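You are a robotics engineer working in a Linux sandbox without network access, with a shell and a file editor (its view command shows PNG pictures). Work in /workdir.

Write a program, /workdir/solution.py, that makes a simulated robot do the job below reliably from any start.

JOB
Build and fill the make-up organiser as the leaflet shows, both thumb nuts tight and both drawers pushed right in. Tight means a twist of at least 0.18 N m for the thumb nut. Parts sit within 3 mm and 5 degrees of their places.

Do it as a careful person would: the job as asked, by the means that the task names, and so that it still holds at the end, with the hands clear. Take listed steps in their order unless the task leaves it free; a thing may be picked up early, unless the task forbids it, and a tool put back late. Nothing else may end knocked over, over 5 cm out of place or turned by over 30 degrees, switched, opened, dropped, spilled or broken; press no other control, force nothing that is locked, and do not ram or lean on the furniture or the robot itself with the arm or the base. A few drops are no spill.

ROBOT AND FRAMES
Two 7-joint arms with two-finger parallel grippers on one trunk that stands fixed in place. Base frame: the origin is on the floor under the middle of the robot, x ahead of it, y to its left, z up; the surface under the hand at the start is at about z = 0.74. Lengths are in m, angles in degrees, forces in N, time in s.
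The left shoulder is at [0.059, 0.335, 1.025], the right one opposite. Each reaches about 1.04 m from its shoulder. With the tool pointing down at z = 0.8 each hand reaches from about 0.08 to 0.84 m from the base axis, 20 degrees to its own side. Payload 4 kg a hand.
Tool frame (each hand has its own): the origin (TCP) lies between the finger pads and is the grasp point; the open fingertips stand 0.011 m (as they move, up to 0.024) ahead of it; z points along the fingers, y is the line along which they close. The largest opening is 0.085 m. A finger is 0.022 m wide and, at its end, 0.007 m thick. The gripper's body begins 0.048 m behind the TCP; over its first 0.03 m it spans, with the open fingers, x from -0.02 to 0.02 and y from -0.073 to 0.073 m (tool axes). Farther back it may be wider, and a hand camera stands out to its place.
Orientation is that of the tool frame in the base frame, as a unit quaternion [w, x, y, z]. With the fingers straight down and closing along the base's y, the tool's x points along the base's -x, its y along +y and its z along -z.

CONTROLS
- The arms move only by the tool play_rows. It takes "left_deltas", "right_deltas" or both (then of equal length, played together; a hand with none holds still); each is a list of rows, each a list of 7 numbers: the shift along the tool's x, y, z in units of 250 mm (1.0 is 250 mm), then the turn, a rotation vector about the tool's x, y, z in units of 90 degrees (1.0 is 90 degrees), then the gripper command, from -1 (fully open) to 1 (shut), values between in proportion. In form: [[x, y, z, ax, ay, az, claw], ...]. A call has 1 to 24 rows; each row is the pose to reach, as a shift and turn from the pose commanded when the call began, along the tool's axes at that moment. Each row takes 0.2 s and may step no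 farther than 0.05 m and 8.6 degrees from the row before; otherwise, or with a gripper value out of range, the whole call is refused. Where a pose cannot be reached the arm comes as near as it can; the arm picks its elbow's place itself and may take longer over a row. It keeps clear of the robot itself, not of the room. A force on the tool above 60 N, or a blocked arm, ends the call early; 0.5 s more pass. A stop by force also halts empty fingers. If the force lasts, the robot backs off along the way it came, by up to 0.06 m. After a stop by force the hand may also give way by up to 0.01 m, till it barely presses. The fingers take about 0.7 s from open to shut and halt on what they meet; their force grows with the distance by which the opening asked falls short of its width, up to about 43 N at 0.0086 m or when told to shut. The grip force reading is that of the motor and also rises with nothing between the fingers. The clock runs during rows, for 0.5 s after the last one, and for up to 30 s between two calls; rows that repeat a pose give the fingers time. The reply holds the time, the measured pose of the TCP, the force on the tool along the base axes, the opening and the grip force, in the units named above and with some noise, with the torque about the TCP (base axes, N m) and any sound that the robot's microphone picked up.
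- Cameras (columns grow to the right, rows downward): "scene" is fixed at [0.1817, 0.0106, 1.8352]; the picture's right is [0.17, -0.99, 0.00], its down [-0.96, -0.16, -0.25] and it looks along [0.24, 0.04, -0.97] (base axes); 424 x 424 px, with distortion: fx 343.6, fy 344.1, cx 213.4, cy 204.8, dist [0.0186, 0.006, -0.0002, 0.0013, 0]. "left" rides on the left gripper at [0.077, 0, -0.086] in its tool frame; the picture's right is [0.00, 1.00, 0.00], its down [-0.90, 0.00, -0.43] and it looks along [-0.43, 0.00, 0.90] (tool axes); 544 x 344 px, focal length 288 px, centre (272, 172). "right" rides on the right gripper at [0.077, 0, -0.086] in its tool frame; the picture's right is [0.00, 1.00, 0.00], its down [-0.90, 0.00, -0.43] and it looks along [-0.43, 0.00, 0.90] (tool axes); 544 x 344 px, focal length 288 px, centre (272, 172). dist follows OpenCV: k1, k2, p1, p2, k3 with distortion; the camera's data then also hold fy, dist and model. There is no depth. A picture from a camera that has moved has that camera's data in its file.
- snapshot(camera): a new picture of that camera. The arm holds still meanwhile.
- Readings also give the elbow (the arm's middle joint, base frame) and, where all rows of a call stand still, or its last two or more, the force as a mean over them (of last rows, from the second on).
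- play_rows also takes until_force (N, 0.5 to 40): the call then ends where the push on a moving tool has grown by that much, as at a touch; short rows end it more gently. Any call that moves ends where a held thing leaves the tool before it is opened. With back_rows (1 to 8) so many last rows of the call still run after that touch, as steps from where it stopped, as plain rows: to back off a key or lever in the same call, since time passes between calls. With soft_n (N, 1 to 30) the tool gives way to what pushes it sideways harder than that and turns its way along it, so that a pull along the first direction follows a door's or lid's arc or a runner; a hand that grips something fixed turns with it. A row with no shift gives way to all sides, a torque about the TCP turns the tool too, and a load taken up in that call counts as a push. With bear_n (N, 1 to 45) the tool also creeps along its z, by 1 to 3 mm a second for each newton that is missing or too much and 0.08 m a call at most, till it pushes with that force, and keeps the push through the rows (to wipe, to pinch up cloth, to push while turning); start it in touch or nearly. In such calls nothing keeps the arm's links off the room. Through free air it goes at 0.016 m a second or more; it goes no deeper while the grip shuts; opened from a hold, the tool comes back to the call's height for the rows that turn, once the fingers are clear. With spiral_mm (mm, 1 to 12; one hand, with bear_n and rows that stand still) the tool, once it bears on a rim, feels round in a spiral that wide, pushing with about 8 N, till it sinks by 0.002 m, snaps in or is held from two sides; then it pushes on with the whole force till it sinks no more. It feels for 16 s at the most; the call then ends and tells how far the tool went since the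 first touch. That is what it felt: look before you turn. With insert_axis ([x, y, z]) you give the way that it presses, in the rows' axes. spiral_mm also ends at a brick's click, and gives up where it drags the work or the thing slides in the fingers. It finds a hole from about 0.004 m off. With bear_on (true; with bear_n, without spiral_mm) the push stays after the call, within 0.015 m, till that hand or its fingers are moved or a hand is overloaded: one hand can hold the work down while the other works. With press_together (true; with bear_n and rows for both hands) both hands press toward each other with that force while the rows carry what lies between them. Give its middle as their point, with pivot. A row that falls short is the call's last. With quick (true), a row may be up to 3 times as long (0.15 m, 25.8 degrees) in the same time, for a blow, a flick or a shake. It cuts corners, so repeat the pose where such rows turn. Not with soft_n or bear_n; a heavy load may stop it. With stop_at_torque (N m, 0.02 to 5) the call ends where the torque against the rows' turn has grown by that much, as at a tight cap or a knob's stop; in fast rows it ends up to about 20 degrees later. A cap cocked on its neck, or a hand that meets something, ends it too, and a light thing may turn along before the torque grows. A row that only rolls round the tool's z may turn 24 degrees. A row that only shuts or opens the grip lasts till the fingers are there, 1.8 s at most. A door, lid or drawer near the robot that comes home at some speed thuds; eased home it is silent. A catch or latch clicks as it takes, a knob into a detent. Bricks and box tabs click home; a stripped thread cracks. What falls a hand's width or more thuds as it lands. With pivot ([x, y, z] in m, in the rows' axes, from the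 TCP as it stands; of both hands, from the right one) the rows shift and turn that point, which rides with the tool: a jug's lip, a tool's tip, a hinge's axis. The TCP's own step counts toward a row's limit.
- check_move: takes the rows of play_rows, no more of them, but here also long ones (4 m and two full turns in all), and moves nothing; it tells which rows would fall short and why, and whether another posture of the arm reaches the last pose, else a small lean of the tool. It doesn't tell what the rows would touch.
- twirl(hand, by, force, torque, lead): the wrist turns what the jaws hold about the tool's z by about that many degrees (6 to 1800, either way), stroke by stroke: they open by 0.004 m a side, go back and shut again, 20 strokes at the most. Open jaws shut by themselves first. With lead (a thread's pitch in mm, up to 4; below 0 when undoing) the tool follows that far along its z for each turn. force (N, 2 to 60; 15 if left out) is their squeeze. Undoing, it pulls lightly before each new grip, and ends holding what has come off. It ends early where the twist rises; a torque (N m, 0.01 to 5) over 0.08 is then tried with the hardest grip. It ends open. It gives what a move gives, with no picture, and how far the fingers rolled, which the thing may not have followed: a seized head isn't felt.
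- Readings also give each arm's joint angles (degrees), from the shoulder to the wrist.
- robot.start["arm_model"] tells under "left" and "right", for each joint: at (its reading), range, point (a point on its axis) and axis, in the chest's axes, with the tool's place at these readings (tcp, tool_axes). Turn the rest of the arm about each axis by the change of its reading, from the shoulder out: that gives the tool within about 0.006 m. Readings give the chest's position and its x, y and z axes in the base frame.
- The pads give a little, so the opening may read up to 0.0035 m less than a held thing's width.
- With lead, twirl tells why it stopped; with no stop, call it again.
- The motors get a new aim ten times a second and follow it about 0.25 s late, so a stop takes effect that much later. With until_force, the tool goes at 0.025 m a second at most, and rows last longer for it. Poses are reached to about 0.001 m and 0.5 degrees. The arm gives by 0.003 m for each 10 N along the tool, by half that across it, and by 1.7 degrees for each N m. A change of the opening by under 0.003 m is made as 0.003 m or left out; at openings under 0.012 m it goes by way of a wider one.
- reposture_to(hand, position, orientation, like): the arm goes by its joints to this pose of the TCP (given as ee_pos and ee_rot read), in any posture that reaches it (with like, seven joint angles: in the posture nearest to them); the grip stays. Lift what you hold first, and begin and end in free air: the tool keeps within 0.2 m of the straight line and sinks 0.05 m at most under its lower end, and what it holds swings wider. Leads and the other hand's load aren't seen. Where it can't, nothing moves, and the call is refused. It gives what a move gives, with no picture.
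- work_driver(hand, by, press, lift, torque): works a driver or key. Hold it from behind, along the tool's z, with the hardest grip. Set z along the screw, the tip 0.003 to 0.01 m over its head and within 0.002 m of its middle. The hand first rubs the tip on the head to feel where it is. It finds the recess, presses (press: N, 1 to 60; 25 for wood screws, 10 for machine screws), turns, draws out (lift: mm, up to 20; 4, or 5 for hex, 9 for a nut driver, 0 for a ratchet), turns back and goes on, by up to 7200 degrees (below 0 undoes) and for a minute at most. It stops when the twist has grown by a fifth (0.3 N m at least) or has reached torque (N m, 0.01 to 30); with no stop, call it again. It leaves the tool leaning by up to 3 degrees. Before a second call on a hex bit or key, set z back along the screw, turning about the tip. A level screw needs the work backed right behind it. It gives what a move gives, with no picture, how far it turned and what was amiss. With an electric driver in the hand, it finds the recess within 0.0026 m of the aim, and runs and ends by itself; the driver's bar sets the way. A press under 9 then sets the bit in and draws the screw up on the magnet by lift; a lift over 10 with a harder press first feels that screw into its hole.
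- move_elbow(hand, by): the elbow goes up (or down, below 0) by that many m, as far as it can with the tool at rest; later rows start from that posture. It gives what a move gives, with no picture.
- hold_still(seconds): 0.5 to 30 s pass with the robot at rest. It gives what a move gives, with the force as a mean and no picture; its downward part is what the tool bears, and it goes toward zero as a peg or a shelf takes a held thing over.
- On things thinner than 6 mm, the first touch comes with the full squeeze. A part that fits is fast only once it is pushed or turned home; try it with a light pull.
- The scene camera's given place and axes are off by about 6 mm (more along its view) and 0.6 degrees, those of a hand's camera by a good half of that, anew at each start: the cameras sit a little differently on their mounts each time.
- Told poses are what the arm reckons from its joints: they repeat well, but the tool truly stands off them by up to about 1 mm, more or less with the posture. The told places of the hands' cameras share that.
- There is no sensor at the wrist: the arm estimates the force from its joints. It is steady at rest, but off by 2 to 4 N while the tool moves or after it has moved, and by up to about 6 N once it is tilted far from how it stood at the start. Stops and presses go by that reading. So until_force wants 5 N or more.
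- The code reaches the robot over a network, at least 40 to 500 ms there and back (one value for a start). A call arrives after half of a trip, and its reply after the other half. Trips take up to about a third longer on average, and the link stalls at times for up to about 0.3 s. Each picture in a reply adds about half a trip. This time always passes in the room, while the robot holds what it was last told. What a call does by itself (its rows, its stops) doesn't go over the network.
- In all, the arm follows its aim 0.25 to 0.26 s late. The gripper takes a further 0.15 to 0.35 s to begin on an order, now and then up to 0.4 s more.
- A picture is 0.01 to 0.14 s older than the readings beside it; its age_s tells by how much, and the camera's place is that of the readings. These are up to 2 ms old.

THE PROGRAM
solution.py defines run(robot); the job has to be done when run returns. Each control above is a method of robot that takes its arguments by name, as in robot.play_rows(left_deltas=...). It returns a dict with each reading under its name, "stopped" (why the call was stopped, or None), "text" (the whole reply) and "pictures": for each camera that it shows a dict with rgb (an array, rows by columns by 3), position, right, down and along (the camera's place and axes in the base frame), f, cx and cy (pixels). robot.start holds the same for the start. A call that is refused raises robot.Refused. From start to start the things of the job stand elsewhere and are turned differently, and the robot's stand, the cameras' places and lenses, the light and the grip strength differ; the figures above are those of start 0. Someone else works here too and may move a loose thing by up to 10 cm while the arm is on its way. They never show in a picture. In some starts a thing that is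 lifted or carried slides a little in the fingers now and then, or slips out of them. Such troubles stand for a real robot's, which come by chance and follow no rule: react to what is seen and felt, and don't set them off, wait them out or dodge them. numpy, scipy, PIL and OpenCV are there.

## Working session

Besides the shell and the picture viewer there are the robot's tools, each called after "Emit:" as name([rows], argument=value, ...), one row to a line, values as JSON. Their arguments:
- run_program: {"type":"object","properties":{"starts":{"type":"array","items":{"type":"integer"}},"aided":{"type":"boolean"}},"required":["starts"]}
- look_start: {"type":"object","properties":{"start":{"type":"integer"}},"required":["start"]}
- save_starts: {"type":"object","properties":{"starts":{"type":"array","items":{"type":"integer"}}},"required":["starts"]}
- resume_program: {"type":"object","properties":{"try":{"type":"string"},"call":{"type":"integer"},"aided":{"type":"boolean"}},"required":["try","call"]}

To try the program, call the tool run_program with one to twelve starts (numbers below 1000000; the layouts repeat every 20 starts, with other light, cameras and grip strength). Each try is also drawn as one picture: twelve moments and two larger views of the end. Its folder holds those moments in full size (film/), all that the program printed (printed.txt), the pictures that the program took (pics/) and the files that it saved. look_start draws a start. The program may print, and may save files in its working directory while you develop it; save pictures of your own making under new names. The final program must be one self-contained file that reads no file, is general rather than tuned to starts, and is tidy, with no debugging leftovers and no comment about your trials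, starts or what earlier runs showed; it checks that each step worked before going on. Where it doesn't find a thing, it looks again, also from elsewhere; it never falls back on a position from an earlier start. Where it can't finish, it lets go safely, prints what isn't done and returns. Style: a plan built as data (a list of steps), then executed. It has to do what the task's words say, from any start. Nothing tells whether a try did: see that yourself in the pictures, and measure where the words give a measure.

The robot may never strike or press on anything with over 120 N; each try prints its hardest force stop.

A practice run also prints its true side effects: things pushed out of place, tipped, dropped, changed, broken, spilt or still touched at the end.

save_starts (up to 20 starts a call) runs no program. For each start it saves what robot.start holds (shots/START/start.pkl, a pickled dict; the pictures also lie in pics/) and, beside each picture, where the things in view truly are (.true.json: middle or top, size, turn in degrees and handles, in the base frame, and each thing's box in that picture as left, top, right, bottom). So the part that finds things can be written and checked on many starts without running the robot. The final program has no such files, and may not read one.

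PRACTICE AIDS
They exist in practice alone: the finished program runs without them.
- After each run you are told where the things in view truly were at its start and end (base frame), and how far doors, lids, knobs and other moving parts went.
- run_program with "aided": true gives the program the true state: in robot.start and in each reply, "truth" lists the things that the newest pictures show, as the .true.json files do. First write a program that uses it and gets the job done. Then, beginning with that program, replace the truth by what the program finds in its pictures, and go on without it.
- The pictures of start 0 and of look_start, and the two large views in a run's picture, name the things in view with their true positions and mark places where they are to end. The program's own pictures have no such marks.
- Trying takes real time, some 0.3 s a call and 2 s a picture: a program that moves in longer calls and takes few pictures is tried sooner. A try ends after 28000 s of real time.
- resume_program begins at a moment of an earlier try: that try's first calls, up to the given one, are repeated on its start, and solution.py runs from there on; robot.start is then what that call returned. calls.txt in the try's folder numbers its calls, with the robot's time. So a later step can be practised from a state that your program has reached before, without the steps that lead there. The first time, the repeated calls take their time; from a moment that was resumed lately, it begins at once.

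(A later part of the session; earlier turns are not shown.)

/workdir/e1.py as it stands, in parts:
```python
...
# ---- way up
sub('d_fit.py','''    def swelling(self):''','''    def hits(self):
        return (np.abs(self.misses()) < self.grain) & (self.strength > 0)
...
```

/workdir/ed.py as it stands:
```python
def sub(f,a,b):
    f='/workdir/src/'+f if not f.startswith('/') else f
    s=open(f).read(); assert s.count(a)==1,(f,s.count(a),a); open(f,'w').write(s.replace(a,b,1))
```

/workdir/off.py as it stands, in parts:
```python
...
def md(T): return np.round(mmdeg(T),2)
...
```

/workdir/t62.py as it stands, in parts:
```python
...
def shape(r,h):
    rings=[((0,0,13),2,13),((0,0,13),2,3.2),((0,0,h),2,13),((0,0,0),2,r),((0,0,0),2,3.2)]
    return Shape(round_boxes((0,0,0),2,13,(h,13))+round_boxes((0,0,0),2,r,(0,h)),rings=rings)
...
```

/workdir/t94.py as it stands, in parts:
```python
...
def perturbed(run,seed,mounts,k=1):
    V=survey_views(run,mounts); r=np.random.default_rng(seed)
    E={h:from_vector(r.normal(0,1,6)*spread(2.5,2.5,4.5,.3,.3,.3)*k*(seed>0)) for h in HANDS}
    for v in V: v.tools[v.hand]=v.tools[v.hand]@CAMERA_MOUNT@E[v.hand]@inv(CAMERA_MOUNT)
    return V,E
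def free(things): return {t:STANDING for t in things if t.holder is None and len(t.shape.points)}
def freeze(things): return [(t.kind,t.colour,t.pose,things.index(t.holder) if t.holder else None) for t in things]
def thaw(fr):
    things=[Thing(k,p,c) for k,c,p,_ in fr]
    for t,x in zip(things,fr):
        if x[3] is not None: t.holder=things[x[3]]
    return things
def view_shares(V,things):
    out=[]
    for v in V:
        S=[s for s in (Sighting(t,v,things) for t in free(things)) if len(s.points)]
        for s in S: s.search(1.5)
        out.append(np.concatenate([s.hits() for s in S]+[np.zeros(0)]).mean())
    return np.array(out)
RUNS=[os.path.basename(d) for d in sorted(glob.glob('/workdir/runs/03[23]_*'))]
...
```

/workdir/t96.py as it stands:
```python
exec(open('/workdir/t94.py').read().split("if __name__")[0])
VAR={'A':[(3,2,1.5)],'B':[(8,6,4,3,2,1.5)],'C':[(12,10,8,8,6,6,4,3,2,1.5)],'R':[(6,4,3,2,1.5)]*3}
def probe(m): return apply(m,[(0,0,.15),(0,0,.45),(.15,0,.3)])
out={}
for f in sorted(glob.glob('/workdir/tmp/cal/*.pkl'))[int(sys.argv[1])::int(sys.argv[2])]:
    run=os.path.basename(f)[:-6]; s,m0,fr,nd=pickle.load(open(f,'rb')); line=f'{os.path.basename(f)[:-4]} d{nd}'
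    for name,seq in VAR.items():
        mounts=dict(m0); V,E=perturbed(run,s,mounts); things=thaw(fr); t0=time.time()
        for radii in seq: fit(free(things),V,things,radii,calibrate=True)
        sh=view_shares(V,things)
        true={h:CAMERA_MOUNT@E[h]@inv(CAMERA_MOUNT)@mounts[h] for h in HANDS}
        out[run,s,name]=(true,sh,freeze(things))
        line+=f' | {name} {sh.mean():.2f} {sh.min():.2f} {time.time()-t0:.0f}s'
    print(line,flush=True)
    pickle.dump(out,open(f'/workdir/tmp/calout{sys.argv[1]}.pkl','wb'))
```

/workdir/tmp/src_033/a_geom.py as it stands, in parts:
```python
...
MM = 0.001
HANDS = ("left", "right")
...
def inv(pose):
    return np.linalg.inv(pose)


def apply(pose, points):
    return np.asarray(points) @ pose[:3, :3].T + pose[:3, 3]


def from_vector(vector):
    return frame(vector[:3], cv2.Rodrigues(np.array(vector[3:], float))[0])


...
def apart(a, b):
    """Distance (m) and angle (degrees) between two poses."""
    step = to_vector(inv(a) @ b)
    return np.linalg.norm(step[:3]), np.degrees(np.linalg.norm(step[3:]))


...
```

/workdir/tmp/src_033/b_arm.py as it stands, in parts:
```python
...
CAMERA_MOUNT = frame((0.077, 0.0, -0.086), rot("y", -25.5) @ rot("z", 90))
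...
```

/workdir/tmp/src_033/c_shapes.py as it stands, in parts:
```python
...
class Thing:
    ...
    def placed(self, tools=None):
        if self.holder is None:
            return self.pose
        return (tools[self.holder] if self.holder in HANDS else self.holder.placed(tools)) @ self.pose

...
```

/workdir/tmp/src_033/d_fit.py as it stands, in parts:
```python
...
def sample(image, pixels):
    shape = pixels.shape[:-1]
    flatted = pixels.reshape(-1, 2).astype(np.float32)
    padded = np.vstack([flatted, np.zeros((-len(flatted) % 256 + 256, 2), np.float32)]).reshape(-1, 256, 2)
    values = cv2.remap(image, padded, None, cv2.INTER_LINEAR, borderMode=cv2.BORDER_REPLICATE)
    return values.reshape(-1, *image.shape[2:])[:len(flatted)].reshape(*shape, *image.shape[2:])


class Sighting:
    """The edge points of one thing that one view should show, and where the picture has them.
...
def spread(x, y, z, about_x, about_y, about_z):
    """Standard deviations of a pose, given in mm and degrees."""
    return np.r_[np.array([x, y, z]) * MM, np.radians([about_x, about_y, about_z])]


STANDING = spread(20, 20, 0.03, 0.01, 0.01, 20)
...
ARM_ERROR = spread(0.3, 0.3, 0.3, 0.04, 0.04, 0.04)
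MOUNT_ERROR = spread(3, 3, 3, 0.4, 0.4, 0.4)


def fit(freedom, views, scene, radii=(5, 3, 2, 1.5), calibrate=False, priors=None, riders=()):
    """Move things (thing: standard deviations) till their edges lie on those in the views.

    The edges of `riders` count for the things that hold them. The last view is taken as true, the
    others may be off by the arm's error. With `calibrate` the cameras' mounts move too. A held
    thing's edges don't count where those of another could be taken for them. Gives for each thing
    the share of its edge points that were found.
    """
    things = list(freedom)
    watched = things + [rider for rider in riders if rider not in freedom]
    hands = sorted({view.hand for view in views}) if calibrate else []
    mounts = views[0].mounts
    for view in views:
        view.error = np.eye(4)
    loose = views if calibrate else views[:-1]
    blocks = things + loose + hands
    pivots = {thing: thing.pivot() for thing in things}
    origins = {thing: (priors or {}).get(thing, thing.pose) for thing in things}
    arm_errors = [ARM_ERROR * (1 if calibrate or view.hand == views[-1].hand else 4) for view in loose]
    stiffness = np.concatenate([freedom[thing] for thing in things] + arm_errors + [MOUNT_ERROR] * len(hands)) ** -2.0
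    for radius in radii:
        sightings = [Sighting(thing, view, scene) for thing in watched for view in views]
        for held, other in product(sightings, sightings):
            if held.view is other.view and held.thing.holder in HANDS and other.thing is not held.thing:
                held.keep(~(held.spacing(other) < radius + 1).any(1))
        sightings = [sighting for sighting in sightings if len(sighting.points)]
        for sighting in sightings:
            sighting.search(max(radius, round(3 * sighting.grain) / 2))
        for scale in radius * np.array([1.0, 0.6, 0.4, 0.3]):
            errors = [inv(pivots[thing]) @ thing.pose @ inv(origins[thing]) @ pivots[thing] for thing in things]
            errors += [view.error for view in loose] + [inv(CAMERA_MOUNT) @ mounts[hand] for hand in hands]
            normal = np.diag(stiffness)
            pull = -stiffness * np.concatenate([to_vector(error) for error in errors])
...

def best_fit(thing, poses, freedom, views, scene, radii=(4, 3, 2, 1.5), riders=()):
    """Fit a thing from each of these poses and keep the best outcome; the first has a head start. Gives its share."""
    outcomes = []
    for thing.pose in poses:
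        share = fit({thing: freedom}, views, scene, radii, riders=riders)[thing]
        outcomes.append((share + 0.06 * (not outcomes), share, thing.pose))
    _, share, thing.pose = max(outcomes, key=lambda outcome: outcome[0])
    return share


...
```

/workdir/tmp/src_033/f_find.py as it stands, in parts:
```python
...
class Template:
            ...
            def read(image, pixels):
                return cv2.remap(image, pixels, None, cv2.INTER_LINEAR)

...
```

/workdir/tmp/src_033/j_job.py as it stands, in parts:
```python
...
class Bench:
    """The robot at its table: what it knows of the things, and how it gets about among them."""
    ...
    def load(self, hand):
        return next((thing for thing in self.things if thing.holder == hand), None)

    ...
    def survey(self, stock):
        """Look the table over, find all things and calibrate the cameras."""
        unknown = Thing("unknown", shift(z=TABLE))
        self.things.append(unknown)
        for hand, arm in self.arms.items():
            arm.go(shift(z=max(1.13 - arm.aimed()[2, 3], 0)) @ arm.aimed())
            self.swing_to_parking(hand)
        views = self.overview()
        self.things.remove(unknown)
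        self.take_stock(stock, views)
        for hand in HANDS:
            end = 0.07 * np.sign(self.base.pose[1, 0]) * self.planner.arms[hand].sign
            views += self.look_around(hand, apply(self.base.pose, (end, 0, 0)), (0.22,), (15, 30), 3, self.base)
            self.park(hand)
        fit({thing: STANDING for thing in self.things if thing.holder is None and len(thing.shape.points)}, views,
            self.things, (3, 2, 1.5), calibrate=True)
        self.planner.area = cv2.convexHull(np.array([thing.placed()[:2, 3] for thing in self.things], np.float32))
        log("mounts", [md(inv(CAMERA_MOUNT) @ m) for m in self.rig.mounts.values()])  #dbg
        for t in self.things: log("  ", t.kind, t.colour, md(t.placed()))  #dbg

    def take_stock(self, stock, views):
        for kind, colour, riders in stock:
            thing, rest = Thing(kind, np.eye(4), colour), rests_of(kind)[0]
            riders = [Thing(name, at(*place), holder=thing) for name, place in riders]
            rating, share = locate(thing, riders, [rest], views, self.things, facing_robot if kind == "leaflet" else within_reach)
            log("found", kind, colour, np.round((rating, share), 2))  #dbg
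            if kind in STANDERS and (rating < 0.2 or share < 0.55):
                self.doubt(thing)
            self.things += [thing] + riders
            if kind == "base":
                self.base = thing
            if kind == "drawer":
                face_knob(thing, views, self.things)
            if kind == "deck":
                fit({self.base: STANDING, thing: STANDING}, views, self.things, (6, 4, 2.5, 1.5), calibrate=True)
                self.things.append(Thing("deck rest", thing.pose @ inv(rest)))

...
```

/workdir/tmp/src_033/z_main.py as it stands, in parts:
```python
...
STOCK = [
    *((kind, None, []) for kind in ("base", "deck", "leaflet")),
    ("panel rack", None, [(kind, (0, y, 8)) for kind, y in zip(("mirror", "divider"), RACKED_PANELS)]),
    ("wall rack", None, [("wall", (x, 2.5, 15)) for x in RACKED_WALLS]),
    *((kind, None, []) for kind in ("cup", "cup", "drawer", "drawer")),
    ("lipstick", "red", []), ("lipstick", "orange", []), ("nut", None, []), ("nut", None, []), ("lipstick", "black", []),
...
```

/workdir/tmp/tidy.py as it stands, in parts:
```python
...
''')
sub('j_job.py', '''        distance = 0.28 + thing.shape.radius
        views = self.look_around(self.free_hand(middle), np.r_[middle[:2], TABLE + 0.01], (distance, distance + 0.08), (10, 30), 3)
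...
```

View /workdir/tmp/m.png

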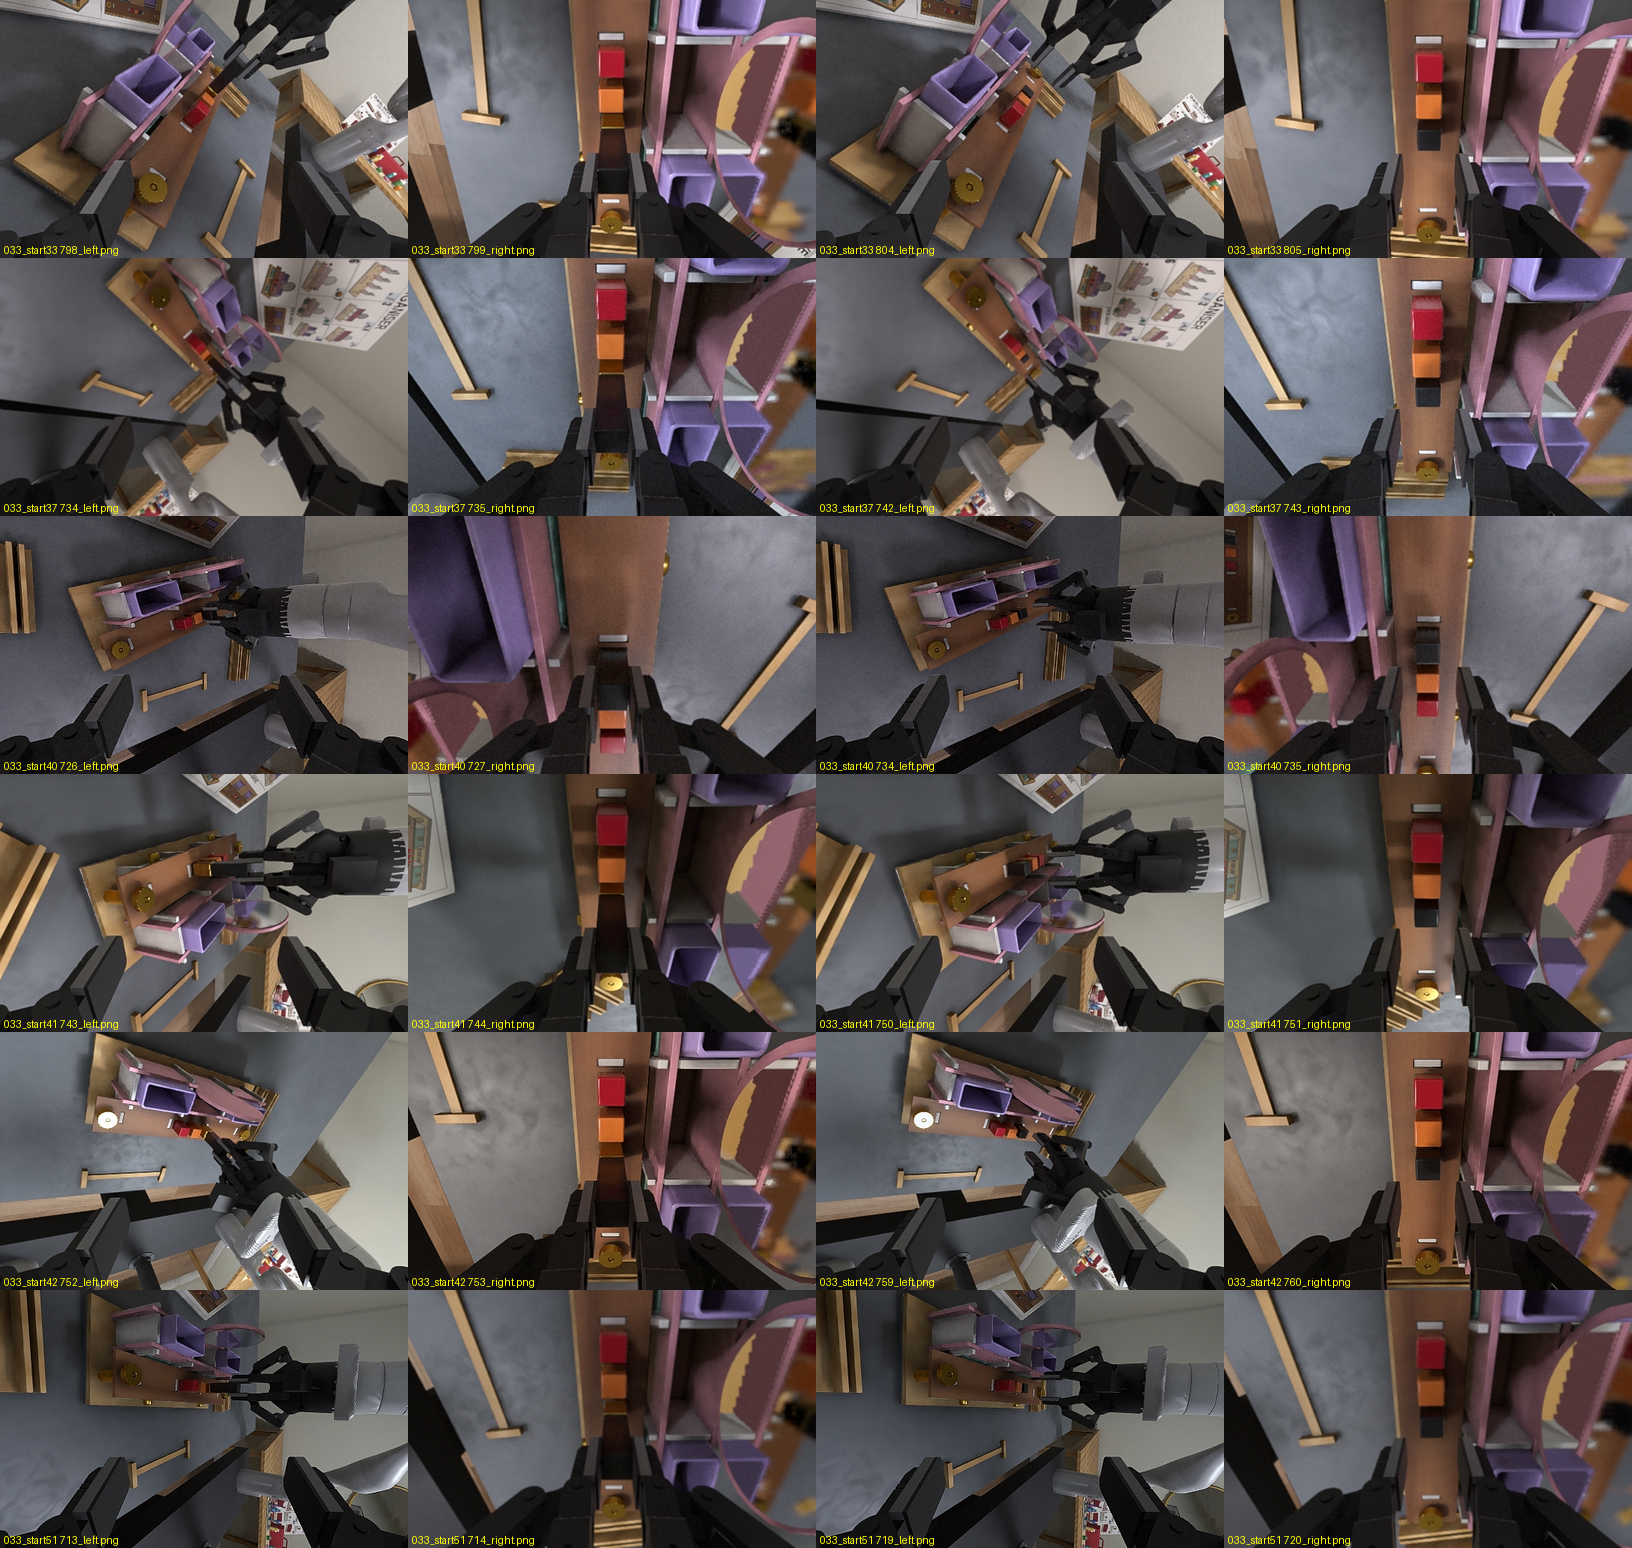

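```bash
cd /workdir && sleep 420; cat tmp/cal0.txt tmp/cal1.txt | sort
```

```text
032_start102_0 d0 | A 0.90 0.78 2s | B 0.90 0.77 4s | C 0.90 0.76 6s | R 0.91 0.77 9s
032_start102_1 d2 | A 0.75 0.19 2s | B 0.88 0.27 4s | C 0.91 0.76 6s | R 0.91 0.78 9s
032_start102_2 d2 | A 0.61 0.10 2s | B 0.79 0.25 4s | C 0.88 0.39 6s | R 0.89 0.55 9s
032_start103_0 d0 | A 0.94 0.82 2s | B 0.94 0.88 4s | C 0.94 0.88 6s | R 0.94 0.87 9s
032_start103_1 d0 | A 0.94 0.82 2s | B 0.94 0.88 4s | C 0.94 0.87 6s | R 0.94 0.88 9s
032_start103_2 d0 | A 0.94 0.82 2s | B 0.94 0.88 4s | C 0.95 0.89 6s | R 0.95 0.88 9s
032_start84_0 d0 | A 0.92 0.73 2s | B 0.92 0.74 4s | C 0.92 0.74 6s | R 0.92 0.74 8s
032_start84_1 d1 | A 0.91 0.43 2s | B 0.92 0.70 4s | C 0.92 0.70 6s | R 0.92 0.70 8s
032_start84_2 d0 | A 0.91 0.73 2s | B 0.92 0.73 4s | C 0.92 0.73 6s | R 0.92 0.73 9s
032_start85_0 d0 | A 0.97 0.93 2s | B 0.97 0.93 4s | C 0.97 0.93 7s | R 0.97 0.94 10s
032_start85_1 d0 | A 0.96 0.93 2s | B 0.96 0.92 4s | C 0.96 0.92 7s | R 0.96 0.93 9s
032_start85_2 d0 | A 0.96 0.93 2s | B 0.96 0.92 4s | C 0.96 0.92 6s | R 0.97 0.94 9s
032_start86_0 d0 | A 0.95 0.87 2s | B 0.94 0.84 5s | C 0.94 0.84 9s | R 0.95 0.89 12s
032_start86_1 d0 | A 0.95 0.88 2s | B 0.95 0.87 5s | C 0.95 0.87 8s | R 0.95 0.87 12s
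032_start86_2 d1 | A 0.66 0.07 3s | B 0.78 0.07 5s | C 0.89 0.47 10s | R 0.94 0.76 12s
032_start87_0 d0 | A 0.90 0.65 2s | B 0.91 0.66 5s | C 0.89 0.67 9s | R 0.91 0.65 11s
032_start87_1 d1 | A 0.70 0.22 3s | B 0.89 0.58 5s | C 0.88 0.61 8s | R 0.90 0.66 11s
032_start87_2 d0 | A 0.90 0.65 3s | B 0.90 0.66 5s | C 0.89 0.68 8s | R 0.91 0.66 11s
032_start88_0 d0 | A 0.96 0.86 3s | B 0.95 0.85 5s | C 0.95 0.85 9s | R 0.96 0.85 12s
032_start88_1 d0 | A 0.66 0.17 3s | B 0.85 0.20 5s | C 0.89 0.21 9s | R 0.96 0.86 12s
032_start88_2 d0 | A 0.95 0.84 3s | B 0.95 0.85 5s | C 0.95 0.86 9s | R 0.96 0.81 13s
032_start89_0 d0 | A 0.96 0.91 3s | B 0.95 0.87 5s | C 0.96 0.89 8s | R 0.95 0.85 12s
032_start89_1 d4 | A 0.57 0.20 3s | B 0.72 0.28 5s | C 0.88 0.30 8s | R 0.87 0.44 11s
032_start89_2 d0 | A 0.96 0.90 3s | B 0.95 0.78 5s | C 0.95 0.89 8s | R 0.96 0.90 11s
032_start90_0 d0 | A 0.88 0.68 3s | B 0.88 0.69 5s | C 0.88 0.69 8s | R 0.88 0.70 12s
032_start90_1 d0 | A 0.76 0.14 3s | B 0.88 0.69 5s | C 0.88 0.70 8s | R 0.88 0.70 12s
032_start90_2 d0 | A 0.89 0.66 3s | B 0.88 0.69 5s | C 0.88 0.69 8s | R 0.88 0.70 12s
032_start91_0 d0 | A 0.93 0.83 3s | B 0.93 0.84 5s | C 0.93 0.84 8s | R 0.93 0.84 11s
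032_start91_1 d0 | A 0.93 0.83 3s | B 0.93 0.83 5s | C 0.93 0.83 8s | R 0.93 0.83 10s
032_start91_2 d0 | A 0.93 0.83 3s | B 0.93 0.83 5s | C 0.93 0.83 8s | R 0.93 0.83 10s
032_start95_0 d0 | A 0.93 0.79 3s | B 0.94 0.85 5s | C 0.94 0.85 8s | R 0.93 0.85 12s
032_start95_1 d0 | A 0.77 0.13 3s | B 0.92 0.72 5s | C 0.93 0.84 8s | R 0.93 0.83 12s
032_start95_2 d2 | A 0.68 0.15 3s | B 0.82 0.43 5s | C 0.90 0.53 9s | R 0.92 0.56 12s
032_start99_0 d0 | A 0.94 0.77 3s | B 0.94 0.78 5s | C 0.94 0.77 9s | R 0.94 0.78 13s
032_start99_1 d0 | A 0.93 0.78 3s | B 0.93 0.77 5s | C 0.93 0.79 9s | R 0.93 0.78 12s
032_start99_2 d0 | A 0.92 0.61 3s | B 0.94 0.78 5s | C 0.94 0.77 9s | R 0.94 0.77 12s
033_start33_0 d0 | A 0.95 0.81 3s | B 0.94 0.81 5s | C 0.94 0.81 8s | R 0.94 0.81 11s
033_start33_1 d0 | A 0.95 0.80 3s | B 0.95 0.80 5s | C 0.94 0.81 8s | R 0.95 0.82 11s
033_start33_2 d0 | A 0.95 0.81 3s | B 0.94 0.80 5s | C 0.94 0.81 6s | R 0.94 0.82 8s
033_start37_0 d0 | A 0.91 0.79 2s | B 0.91 0.80 5s | C 0.91 0.80 6s | R 0.91 0.80 8s
033_start37_1 d0 | A 0.57 0.10 2s | B 0.74 0.18 4s | C 0.86 0.18 7s | R 0.88 0.43 11s
033_start37_2 d0 | A 0.90 0.80 2s | B 0.91 0.80 3s | C 0.91 0.80 7s | R 0.91 0.80 11s
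033_start40_0 d0 | A 0.94 0.86 3s | B 0.94 0.86 5s | C 0.94 0.86 8s | R 0.94 0.86 11s
033_start40_1 d0 | A 0.94 0.88 3s | B 0.94 0.88 5s | C 0.94 0.88 8s | R 0.94 0.88 11s
033_start40_2 d0 | A 0.94 0.86 3s | B 0.94 0.85 5s | C 0.94 0.85 8s | R 0.94 0.86 11s
033_start41_0 d0 | A 0.95 0.89 3s | B 0.95 0.86 5s | C 0.95 0.84 8s | R 0.95 0.87 12s
```

```bash
cd /workdir && pkill -f t96.py; cat tmp/cal0.txt tmp/cal1.txt | sort | tail -n +47 | awk '$6<0.55'; cat > tmp/e.py <<'EOF'
from ed import sub
sub('d_fit.py', '''def fit(freedom, views, scene, radii=(5, 3, 2, 1.5), calibrate=False, priors=None, riders=()):
''', '''def alignment(view, things, scene, reach=20):
    """The small turn of a view's camera, as an error of its arm, that lays the things' edges best on its picture's."""
    sightings = [Sighting(thing, view, scene) for thing in things]
    pixels, normals = (np.vstack([getattr(sighting, name) for sighting in sightings]) for name in ("pixels", "normals"))
    steps = np.array(list(product(range(-reach, reach + 1), repeat=2)))
    spots = pixels[::len(pixels) // 400 + 1] + steps[:, None]
    normals = normals[::len(pixels) // 400 + 1]
    contrast = np.linalg.norm(sample(view.smooth, spots + normals) - sample(view.smooth, spots - normals), axis=2)
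    right, down = steps[((contrast / (contrast + 15)).sum(1) - 5 * ((steps / reach) ** 2).sum(1)).argmax()] / view.focal
    return view.mounts[view.hand] @ from_vector((0, 0, 0, down, -right, 0)) @ inv(view.mounts[view.hand])


def fit(freedom, views, scene, radii=(5, 3, 2, 1.5), calibrate=False, priors=None, riders=()):
''')
sub('d_fit.py', '''        view.error = np.eye(4)
    loose = views if calibrate else views[:-1]
''', '''        view.error = np.eye(4)
        if calibrate and ALIGN:
            view.error = alignment(view, watched, scene)
    loose = views if calibrate else views[:-1]
''')
sub('d_fit.py', '''    arm_errors = [ARM_ERROR * (1 if calibrate or view.hand == views[-1].hand else 4) for view in loose]
    stiffness = np.concatenate([freedom[thing] for thing in things] + arm_errors + [MOUNT_ERROR] * len(hands)) ** -2.0
    for radius in radii:
''', '''    for radius in radii:
        slack = SLACK if calibrate and radius > 3 else 1
        arm_errors = [ARM_ERROR * (slack if calibrate or view.hand == views[-1].hand else 4) for view in loose]
        stiffness = np.concatenate([freedom[thing] for thing in things] + arm_errors + [MOUNT_ERROR] * len(hands)) ** -2.0
''')
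sub('d_fit.py', 'MOUNT_ERROR = spread(3, 3, 3, 0.4, 0.4, 0.4)\n', 'MOUNT_ERROR = spread(3, 3, 3, 0.4, 0.4, 0.4)\nALIGN, SLACK = True, 10\n')
EOF
PYTHONPATH=/workdir python tmp/e.py
cat > t97.py <<'EOF'
exec(open('/workdir/t94.py').read().split("if __name__")[0])
VAR={'al':(1,1,[(4,3,2,1.5)]),'sl':(0,10,[(8,6,4,3,2,1.5)]),'als':(1,10,[(6,4,3,2,1.5)]),'als2':(1,10,[(6,4,3,2,1.5)]*2)}
H=[l.split()[0] for f in ('cal0','cal1') for l in open(f'/workdir/tmp/{f}.txt') if float(l.split()[5])<0.55]
for name in sorted(H)[int(sys.argv[1])::2]:
    f=f'/workdir/tmp/cal/{name}.pkl'
    run=name[:-2]; s,m0,fr,nd=pickle.load(open(f,'rb')); line=f'{name} d{nd}'
    for vn,(ALIGN,SLACK,seq) in VAR.items():
        mounts=dict(m0); V,E=perturbed(run,s,mounts); things=thaw(fr); t0=time.time()
        for radii in seq: fit(free(things),V,things,radii,calibrate=True)
        sh=view_shares(V,things)
        line+=f' | {vn} {sh.mean():.2f} {sh.min():.2f} {time.time()-t0:.0f}s'
    print(line,flush=True)
EOF
export OMP_NUM_THREADS=1; (python t97.py 0 > tmp/c0.txt 2>&1 &); python t97.py 1 > tmp/c1.txt 2>&1; sleep 20; sort tmp/c0.txt tmp/c1.txt
```

```text
033_start41_1 d0 | A 0.71 0.17 3s | B 0.86 0.14 6s | C 0.91 0.27 8s | R 0.95 0.89 12s
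032_start102_1 d2 | al 0.91 0.80 5s | sl 0.88 0.24 5s | als 0.91 0.81 6s | als2 0.91 0.77 10s
032_start102_2 d2 | al 0.88 0.68 5s | sl 0.78 0.21 5s | als 0.87 0.67 6s | als2 0.88 0.79 11s
032_start84_1 d1 | al 0.92 0.70 4s | sl 0.92 0.70 5s | als 0.92 0.70 5s | als2 0.92 0.70 10s
032_start86_2 d1 | al 0.83 0.51 5s | sl 0.74 0.11 5s | als 0.91 0.65 6s | als2 0.94 0.77 11s
032_start87_1 d1 | al 0.89 0.68 4s | sl 0.87 0.57 5s | als 0.89 0.63 5s | als2 0.90 0.67 10s
032_start88_1 d0 | al 0.93 0.61 5s | sl 0.84 0.15 5s | als 0.96 0.78 6s | als2 0.96 0.78 12s
032_start89_1 d4 | al 0.77 0.32 5s | sl 0.73 0.24 6s | als 0.80 0.50 6s | als2 0.95 0.86 11s
032_start90_1 d0 | al 0.88 0.70 5s | sl 0.86 0.62 5s | als 0.88 0.70 6s | als2 0.88 0.69 11s
032_start95_1 d0 | al 0.92 0.77 5s | sl 0.92 0.73 5s | als 0.92 0.74 6s | als2 0.93 0.77 11s
032_start95_2 d2 | al 0.90 0.72 5s | sl 0.80 0.17 5s | als 0.90 0.72 6s | als2 0.91 0.80 11s
033_start37_1 d0 | al 0.75 0.39 4s | sl 0.72 0.09 5s | als 0.75 0.38 5s | als2 0.83 0.43 10s
033_start41_1 d0 | al 0.95 0.87 5s | sl 0.84 0.15 5s | als 0.95 0.86 6s | als2 0.95 0.89 11s
```

```bash
cd /workdir && cat > t98.py <<'EOF'
exec(open('/workdir/t94.py').read().split("if __name__")[0])
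ALIGN=True; SLACK=int(sys.argv[1])
for name in ('033_start37_1','032_start89_1','032_start86_2'):
    f=f'/workdir/tmp/cal/{name}.pkl'
    run=name[:-2]; s,m0,fr,nd=pickle.load(open(f,'rb'))
    mounts=dict(m0); V,E=perturbed(run,s,mounts); things=thaw(fr); print(name,SLACK)
    for k in range(5):
        fit(free(things),V,things,(6,4,3,2,1.5),calibrate=True)
        sh=view_shares(V,things); print('  ',round(sh.mean(),2),round(sh.min(),2),*[np.round(md(inv(CAMERA_MOUNT)@m),1) for m in mounts.values()])
EOF
export OMP_NUM_THREADS=1; (python t98.py 1 > tmp/c0.txt 2>&1 &); python t98.py 10 > tmp/c1.txt 2>&1; sleep 5; cat tmp/c0.txt tmp/c1.txt
```

```text
033_start37_1 1
   0.77 0.42 [ 0.8  6.5  1.9 -0.1 -0.6 -0.6] [-2.  -1.4  2.4  0.3  0.8  0.2]
   0.87 0.49 [-1.6  4.8 -0.3 -0.4 -0.4 -0.6] [-0.9 -1.8  3.   0.3  0.6  0.3]
   0.91 0.81 [-2.2  4.9 -1.6 -0.4 -0.4 -0.5] [-0.9 -1.8  2.8  0.3  0.6  0.2]
   0.91 0.81 [-2.3  4.9 -1.6 -0.4 -0.4 -0.6] [-0.9 -1.8  2.8  0.3  0.6  0.2]
   0.91 0.8 [-2.3  4.8 -1.6 -0.4 -0.4 -0.6] [-0.9 -1.9  2.8  0.3  0.6  0.2]
032_start89_1 1
   0.8 0.45 [-0.8  4.9 -0.7 -0.2 -0.3 -0.2] [ 3.8 -8.7  7.4  0.2  0.4 -0.9]
   0.96 0.9 [-0.6  4.8  0.1 -0.1 -0.4 -0.1] [ 4.8 -9.8 11.8  0.   0.4 -0.8]
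   0.95 0.9 [-0.5  4.8  0.2 -0.1 -0.4 -0.1] [ 4.8 -9.7 12.   0.1  0.4 -0.8]
   0.95 0.9 [-0.5  4.7  0.2 -0.1 -0.4 -0.1] [ 4.9 -9.7 12.   0.1  0.4 -0.8]
   0.95 0.9 [-0.5  4.7  0.2 -0.1 -0.4 -0.1] [ 4.9 -9.7 12.   0.1  0.4 -0.8]
032_start86_2 1
   0.94 0.72 [ 0.6  4.2 -7.3  0.1 -0.2  0.5] [-3.8  0.6 -6.1  0.1 -0.9 -0.2]
   0.94 0.82 [ 0.6  4.2 -7.3  0.1 -0.2  0.5] [-4.2  0.3 -6.2  0.1 -0.9 -0.2]
   0.94 0.84 [ 0.6  4.2 -7.3  0.1 -0.2  0.5] [-4.2  0.3 -6.2  0.1 -0.9 -0.2]
   0.95 0.84 [ 0.6  4.2 -7.3  0.1 -0.2  0.5] [-4.3  0.3 -6.2  0.1 -0.9 -0.2]
   0.95 0.85 [ 0.6  4.1 -7.3  0.1 -0.2  0.5] [-4.3  0.3 -6.2  0.1 -0.9 -0.2]
033_start37_1 10
   0.75 0.38 [ 0.   6.9  2.6 -0.  -0.5 -0.6] [-1.9 -1.2  1.8  0.3  0.7  0.2]
   0.83 0.43 [-1.5  5.8  1.5 -0.3 -0.4 -0.5] [-1.1 -1.9  3.   0.3  0.7  0.3]
   0.91 0.81 [-2.2  4.9 -1.6 -0.4 -0.4 -0.6] [-0.9 -1.8  2.8  0.3  0.6  0.2]
   0.91 0.8 [-2.3  4.9 -1.6 -0.4 -0.4 -0.6] [-0.9 -1.8  2.8  0.3  0.6  0.2]
   0.91 0.81 [-2.3  4.8 -1.6 -0.4 -0.4 -0.6] [-0.9 -1.8  2.8  0.3  0.6  0.2]
032_start89_1 10
   0.8 0.5 [-0.8  5.1 -0.6 -0.1 -0.3 -0.2] [ 4.  -9.1  7.8  0.2  0.4 -0.9]
   0.95 0.86 [-0.5  4.8  0.2 -0.1 -0.4 -0.1] [ 5.  -9.6 12.1  0.1  0.4 -0.8]
   0.95 0.87 [-0.4  4.8  0.1 -0.1 -0.4 -0.1] [ 4.9 -9.6 12.   0.1  0.4 -0.8]
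   0.95 0.86 [-0.5  4.7  0.2 -0.1 -0.4 -0.1] [ 4.9 -9.6 12.   0.1  0.4 -0.8]
   0.95 0.88 [-0.4  4.7  0.2 -0.1 -0.4 -0.1] [ 4.9 -9.6 12.   0.1  0.4 -0.8]
032_start86_2 10
   0.91 0.65 [ 0.5  4.3 -7.4  0.1 -0.2  0.5] [-3.2  1.  -5.9  0.2 -1.  -0.2]
   0.94 0.77 [ 0.7  4.2 -7.3  0.1 -0.2  0.5] [-4.2  0.4 -6.2  0.1 -0.9 -0.2]
   0.94 0.76 [ 0.7  4.2 -7.3  0.1 -0.2  0.5] [-4.2  0.4 -6.2  0.1 -0.9 -0.2]
   0.94 0.76 [ 0.7  4.2 -7.3  0.1 -0.2  0.5] [-4.2  0.4 -6.1  0.1 -0.9 -0.2]
   0.94 0.75 [ 0.7  4.1 -7.3  0.1 -0.2  0.5] [-4.2  0.4 -6.1  0.1 -0.9 -0.2]
```

```bash
cd /workdir && cp tmp/src_033/d_fit.py src/d_fit.py && cat > tmp/e.py <<'EOF'
from ed import sub
sub('d_fit.py', '''def fit(freedom, views, scene, radii=(5, 3, 2, 1.5), calibrate=False, priors=None, riders=()):
''', '''def alignment(view, things, scene, reach=20):
    """The small turn of a view's camera, as an error of its arm, that best lays the things' edges on its picture's."""
    edges = np.vstack([np.c_[sighting.pixels, sighting.normals] for sighting in (Sighting(thing, view, scene) for thing in things)])
    pixels, normals = np.hsplit(edges[::len(edges) // 400 + 1], 2)
    steps = np.array(list(product(range(-reach, reach + 1), repeat=2)))
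    spots = pixels + steps[:, None]
    contrast = np.linalg.norm(sample(view.smooth, spots + normals) - sample(view.smooth, spots - normals), axis=2)
    right, down = steps[((contrast / (contrast + 15)).sum(1) - 5 * ((steps / reach) ** 2).sum(1)).argmax()] / view.focal
    return view.mounts[view.hand] @ from_vector((0, 0, 0, down, -right, 0)) @ inv(view.mounts[view.hand])


def fit(freedom, views, scene, radii=(5, 3, 2, 1.5), calibrate=False, priors=None, riders=()):
''')
sub('d_fit.py', '''    edges = np.vstack([np.c_[sighting.pixels, sighting.normals] for sighting in (Sighting(thing, view, scene) for thing in things)])
''', '''    sightings = [Sighting(thing, view, scene) for thing in things]
    edges = np.vstack([np.c_[sighting.pixels, sighting.normals] for sighting in sightings])
''')
sub('d_fit.py', '''        view.error = np.eye(4)
    loose = views if calibrate else views[:-1]
''', '''        view.error = np.eye(4)
        if calibrate:
            view.error = alignment(view, watched, scene)
    loose = views if calibrate else views[:-1]
''')
sub('d_fit.py', '''def best_fit(thing, poses,''', '''def calibrate_mounts(views, scene):
    """Fit the cameras' mounts and all that stands on the table to the views, till the mounts come to rest."""
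    mounts, freedom = views[0].mounts, {thing: STANDING for thing in scene if thing.holder is None and len(thing.shape.points)}
    for _ in range(8):
        before = dict(mounts)
        fit(freedom, views, scene, (6, 4, 3, 2, 1.5), calibrate=True)
        if np.less([apart(before[hand], mounts[hand]) for hand in HANDS], (0.0003, 0.04)).all():
            break


def best_fit(thing, poses,''')
sub('j_job.py', '''        fit({thing: STANDING for thing in self.things if thing.holder is None and len(thing.shape.points)}, views,
            self.things, (3, 2, 1.5), calibrate=True)
''', '''        calibrate_mounts(views, self.things)
''')
sub('j_job.py', '''                fit({self.base: STANDING, thing: STANDING}, views, self.things, (6, 4, 2.5, 1.5), calibrate=True)
''', '''                calibrate_mounts(views, self.things)
''')
EOF
PYTHONPATH=/workdir python tmp/e.py
cat > t99.py <<'EOF'
exec(open('/workdir/t94.py').read().split("if __name__")[0])
_fit=fit; N=[0]
def fit(*a,**k):
    N[0]+=k.get('calibrate',False); return _fit(*a,**k)
def probe(m): return apply(m,[(0,0,.15),(0,0,.45),(.15,0,.3)])
for run in RUNS[int(sys.argv[1])::2]:
    for seed in (0,1,2):
        s=seed and seed*1000+RUNS.index(run); t0=time.time(); N[0]=0
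        mounts={h:CAMERA_MOUNT.copy() for h in HANDS}; V,E=perturbed(run,s,mounts)
        b=Bench.__new__(Bench); b.things=[]; b.doubted=[]; b.take_stock(STOCK,V[:12]); n1=N[0]
        m1={h:CAMERA_MOUNT@E[h]@inv(CAMERA_MOUNT)@mounts[h] for h in HANDS}
        calibrate_mounts(V,b.things); sh=view_shares(V,b.things)
        m2={h:CAMERA_MOUNT@E[h]@inv(CAMERA_MOUNT)@mounts[h] for h in HANDS}
        if seed==0: ref=m2; refth=b.things
        d=lambda m:max(np.abs(probe(m[h])-probe(ref[h])).max()/MM for h in HANDS)
        dt=max(min(np.linalg.norm(apply(t.placed(),t.shape.middle)-apply(o.placed(),o.shape.middle)) for o in refth if (o.kind,o.colour)==(t.kind,t.colour))/MM for t in b.things)
        print(run,seed,'doubts',len(b.doubted),'rounds',n1,N[0]-n1,f'share {sh.mean():.2f} {sh.min():.2f} err {d(m1):.1f} {d(m2):.1f} things {dt:.1f} {time.time()-t0:.0f}s',flush=True)
        pickle.dump((s,dict(mounts),freeze(b.things),len(b.doubted)),open(f'/workdir/tmp/cal2/{run}_{seed}.pkl','wb'))
EOF
mkdir -p tmp/cal2; export OMP_NUM_THREADS=1; (nohup python t99.py 0 > tmp/c0.txt 2>&1 &); (nohup python t99.py 1 > tmp/c1.txt 2>&1 &) ; sleep 560; sort tmp/c0.txt tmp/c1.txt
```

```text
032_start102 0 doubts 0 rounds 2 2 share 0.91 0.77 err 0.5 0.0 things 0.0 43s
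032_start102 1 doubts 0 rounds 2 2 share 0.91 0.77 err 0.6 0.2 things 0.4 45s
032_start102 2 doubts 0 rounds 2 2 share 0.90 0.78 err 0.5 0.1 things 0.7 39s
032_start103 0 doubts 0 rounds 2 2 share 0.94 0.88 err 0.8 0.0 things 0.0 45s
032_start103 1 doubts 0 rounds 2 2 share 0.94 0.88 err 0.9 0.1 things 0.2 46s
032_start103 2 doubts 0 rounds 2 2 share 0.95 0.88 err 0.8 0.0 things 0.1 39s
032_start84 0 doubts 0 rounds 3 2 share 0.92 0.74 err 0.6 0.0 things 0.0 26s
032_start84 1 doubts 1 rounds 3 2 share 0.92 0.71 err 0.5 0.2 things 0.2 26s
032_start84 2 doubts 0 rounds 3 2 share 0.92 0.73 err 0.5 0.0 things 0.3 26s
032_start85 0 doubts 0 rounds 2 2 share 0.97 0.94 err 0.4 0.0 things 0.0 28s
032_start85 1 doubts 0 rounds 2 2 share 0.96 0.93 err 0.4 0.0 things 0.1 27s
032_start85 2 doubts 0 rounds 3 2 share 0.97 0.93 err 0.4 0.0 things 1.3 28s
032_start86 0 doubts 0 rounds 2 2 share 0.95 0.86 err 1.1 0.0 things 0.0 28s
032_start86 1 doubts 0 rounds 2 2 share 0.95 0.88 err 1.0 0.0 things 0.2 38s
032_start86 2 doubts 0 rounds 3 2 share 0.94 0.84 err 1.1 0.0 things 0.2 46s
032_start87 0 doubts 0 rounds 2 2 share 0.90 0.66 err 0.6 0.0 things 0.0 24s
032_start87 1 doubts 0 rounds 2 2 share 0.90 0.66 err 0.6 0.1 things 0.1 34s
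032_start87 2 doubts 0 rounds 2 2 share 0.90 0.66 err 0.6 0.0 things 0.1 38s
032_start88 0 doubts 0 rounds 2 2 share 0.96 0.86 err 0.8 0.0 things 0.0 44s
032_start88 1 doubts 0 rounds 2 2 share 0.96 0.85 err 0.8 0.1 things 0.8 44s
032_start88 2 doubts 0 rounds 2 2 share 0.96 0.87 err 0.8 0.0 things 0.1 44s
032_start89 0 doubts 0 rounds 2 8 share 0.96 0.87 err 0.8 0.0 things 0.0 70s
032_start89 1 doubts 0 rounds 3 2 share 0.95 0.90 err 1.0 0.1 things 0.3 43s
032_start89 2 doubts 0 rounds 2 2 share 0.95 0.85 err 0.8 0.2 things 0.5 42s
032_start90 0 doubts 0 rounds 2 2 share 0.88 0.70 err 1.6 0.0 things 0.0 44s
032_start90 1 doubts 0 rounds 3 2 share 0.88 0.69 err 1.6 0.1 things 0.2 46s
032_start91 0 doubts 0 rounds 2 2 share 0.93 0.84 err 0.9 0.0 things 0.0 39s
032_start91 1 doubts 0 rounds 2 2 share 0.93 0.83 err 0.9 0.1 things 0.2 40s
```

```bash
cd /workdir; pgrep -fa t99.py; sort tmp/c0.txt tmp/c1.txt | tail -n +29; grep -n "calibrate_mounts\|def alignment" src/*.py
```

```text
032_start91 1 doubts 0 rounds 2 2 share 0.93 0.83 err 0.9 0.1 things 0.2 40s
032_start91 2 doubts 0 rounds 2 2 share 0.93 0.83 err 0.6 0.0 things 0.3 40s
032_start95 0 doubts 0 rounds 2 2 share 0.93 0.84 err 0.6 0.0 things 0.0 43s
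032_start95 1 doubts 0 rounds 2 2 share 0.93 0.83 err 0.7 0.1 things 0.2 43s
032_start95 2 doubts 0 rounds 2 2 share 0.93 0.82 err 0.7 0.2 things 0.1 43s
032_start99 0 doubts 0 rounds 2 2 share 0.94 0.78 err 0.6 0.0 things 0.0 44s
032_start99 1 doubts 0 rounds 2 2 share 0.93 0.78 err 0.4 0.0 things 0.1 45s
032_start99 2 doubts 0 rounds 2 2 share 0.94 0.77 err 0.5 0.1 things 1.1 43s
033_start33 0 doubts 0 rounds 2 2 share 0.94 0.81 err 1.0 0.0 things 0.0 42s
033_start33 1 doubts 0 rounds 3 2 share 0.95 0.81 err 0.6 0.1 things 3.1 44s
033_start33 2 doubts 0 rounds 3 2 share 0.94 0.82 err 0.6 0.1 things 3.1 44s
033_start37 0 doubts 0 rounds 3 2 share 0.91 0.80 err 0.7 0.0 things 0.0 39s
033_start37 1 doubts 0 rounds 2 2 share 0.86 0.76 err 0.9 0.1 things 19.1 40s
033_start37 2 doubts 0 rounds 2 3 share 0.91 0.81 err 0.7 0.1 things 1.4 44s
033_start40 0 doubts 0 rounds 2 2 share 0.94 0.87 err 1.2 0.0 things 0.0 44s
033_start40 1 doubts 0 rounds 2 2 share 0.94 0.88 err 0.7 0.1 things 1.9 44s
033_start40 2 doubts 0 rounds 2 2 share 0.94 0.86 err 0.8 0.0 things 0.2 42s
033_start41 0 doubts 0 rounds 2 2 share 0.95 0.89 err 0.7 0.0 things 0.0 47s
033_start41 1 doubts 0 rounds 2 2 share 0.95 0.89 err 0.8 0.1 things 0.1 48s
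033_start41 2 doubts 0 rounds 2 2 share 0.95 0.89 err 0.7 0.0 things 0.2 46s
033_start42 0 doubts 0 rounds 2 2 share 0.96 0.91 err 0.6 0.0 things 0.0 43s
033_start42 1 doubts 0 rounds 3 2 share 0.95 0.90 err 0.5 0.1 things 1.1 44s
033_start42 2 doubts 0 rounds 2 2 share 0.95 0.89 err 0.5 0.1 things 0.1 42s
033_start46 0 doubts 0 rounds 2 2 share 0.95 0.74 err 0.5 0.0 things 0.0 46s
033_start46 1 doubts 0 rounds 2 2 share 0.95 0.76 err 0.5 0.1 things 0.1 46s
033_start46 2 doubts 0 rounds 2 2 share 0.95 0.78 err 0.5 0.1 things 0.1 45s
033_start51 0 doubts 0 rounds 3 2 share 0.93 0.83 err 0.3 0.0 things 0.0 41s
033_start51 1 doubts 0 rounds 3 2 share 0.92 0.76 err 0.4 0.1 things 0.2 43s
033_start51 2 doubts 0 rounds 3 2 share 0.93 0.83 err 0.7 0.1 things 44.2 44s
033_start52 0 doubts 0 rounds 2 2 share 0.95 0.86 err 1.1 0.0 things 0.0 43s
033_start52 1 doubts 0 rounds 2 2 share 0.95 0.87 err 1.1 0.0 things 0.1 46s
033_start52 2 doubts 0 rounds 2 2 share 0.95 0.88 err 1.1 0.1 things 0.1 47s
033_start54 0 doubts 0 rounds 2 2 share 0.88 0.76 err 0.9 0.0 things 0.0 46s
033_start54 1 doubts 0 rounds 2 2 share 0.88 0.76 err 1.1 0.1 things 0.2 48s
033_start54 2 doubts 0 rounds 2 2 share 0.88 0.76 err 0.9 0.1 things 0.5 47s
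033_start55 0 doubts 0 rounds 2 2 share 0.95 0.87 err 0.5 0.0 things 0.0 44s
033_start55 1 doubts 0 rounds 2 2 share 0.95 0.82 err 0.6 0.1 things 0.2 46s
033_start55 2 doubts 0 rounds 2 2 share 0.96 0.88 err 0.7 0.1 things 0.4 43s
033_start56 0 doubts 0 rounds 2 2 share 0.95 0.86 err 0.6 0.0 things 0.0 43s
033_start56 1 doubts 0 rounds 2 2 share 0.95 0.87 err 0.7 0.1 things 0.7 44s
033_start56 2 doubts 0 rounds 3 2 share 0.95 0.87 err 0.7 0.1 things 0.7 46s
033_start58 0 doubts 0 rounds 2 2 share 0.94 0.84 err 1.0 0.0 things 0.0 45s
033_start58 1 doubts 0 rounds 2 2 share 0.94 0.84 err 0.9 0.0 things 0.1 45s
033_start58 2 doubts 0 rounds 2 2 share 0.94 0.83 err 0.8 0.1 things 0.4 45s
src/d_fit.py:160:def alignment(view, things, scene, reach=20):
src/d_fit.py:242:def calibrate_mounts(views, scene):
src/j_job.py:205:        calibrate_mounts(views, self.things)
src/j_job.py:224:                calibrate_mounts(views, self.things)
```

```bash
cd /workdir && cat > t100.py <<'EOF'
exec(open('/workdir/t94.py').read().split("if __name__")[0])
for run,seed in (('033_start37',1),('033_start51',2),('033_start33',1)):
    ref=thaw(pickle.load(open(f'/workdir/tmp/cal2/{run}_0.pkl','rb'))[2]); th=thaw(pickle.load(open(f'/workdir/tmp/cal2/{run}_{seed}.pkl','rb'))[2])
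    for t in th:
        c=[o for o in ref if (o.kind,o.colour)==(t.kind,t.colour)]; mid=lambda t:apply(t.placed(),t.shape.middle)
        o=min(c,key=lambda o:np.linalg.norm(mid(t)-mid(o)))
        if np.linalg.norm(mid(t)-mid(o))>0.002: print(run,seed,t.kind,t.colour,md(t.placed()),md(o.placed()))
EOF
OMP_NUM_THREADS=1 python t100.py
```

```text
033_start37 1 deck cherry [231.5   35.22 751.01  -0.     0.    88.2 ] [250.63  34.52 750.99   0.     0.    88.03]
033_start37 1 deck rest None [231.21  35.12 740.01   0.     0.    88.24] [250.3   34.47 740.     0.     0.    88.03]
033_start51 2 mirror pink [472.44 -75.08 748.    -0.    -0.     3.41] [ 475.16 -119.19  748.      0.      0.01 -176.55]
033_start51 2 divider pink [ 475.06 -119.    748.     -0.     -0.      3.41] [ 472.52  -75.27  748.      0.      0.01 -176.55]
033_start33 1 drawer green [350.37 428.35 740.02  -0.    -0.    -8.77] [353.46 427.73 740.02  -0.    -0.    -9.03]
```

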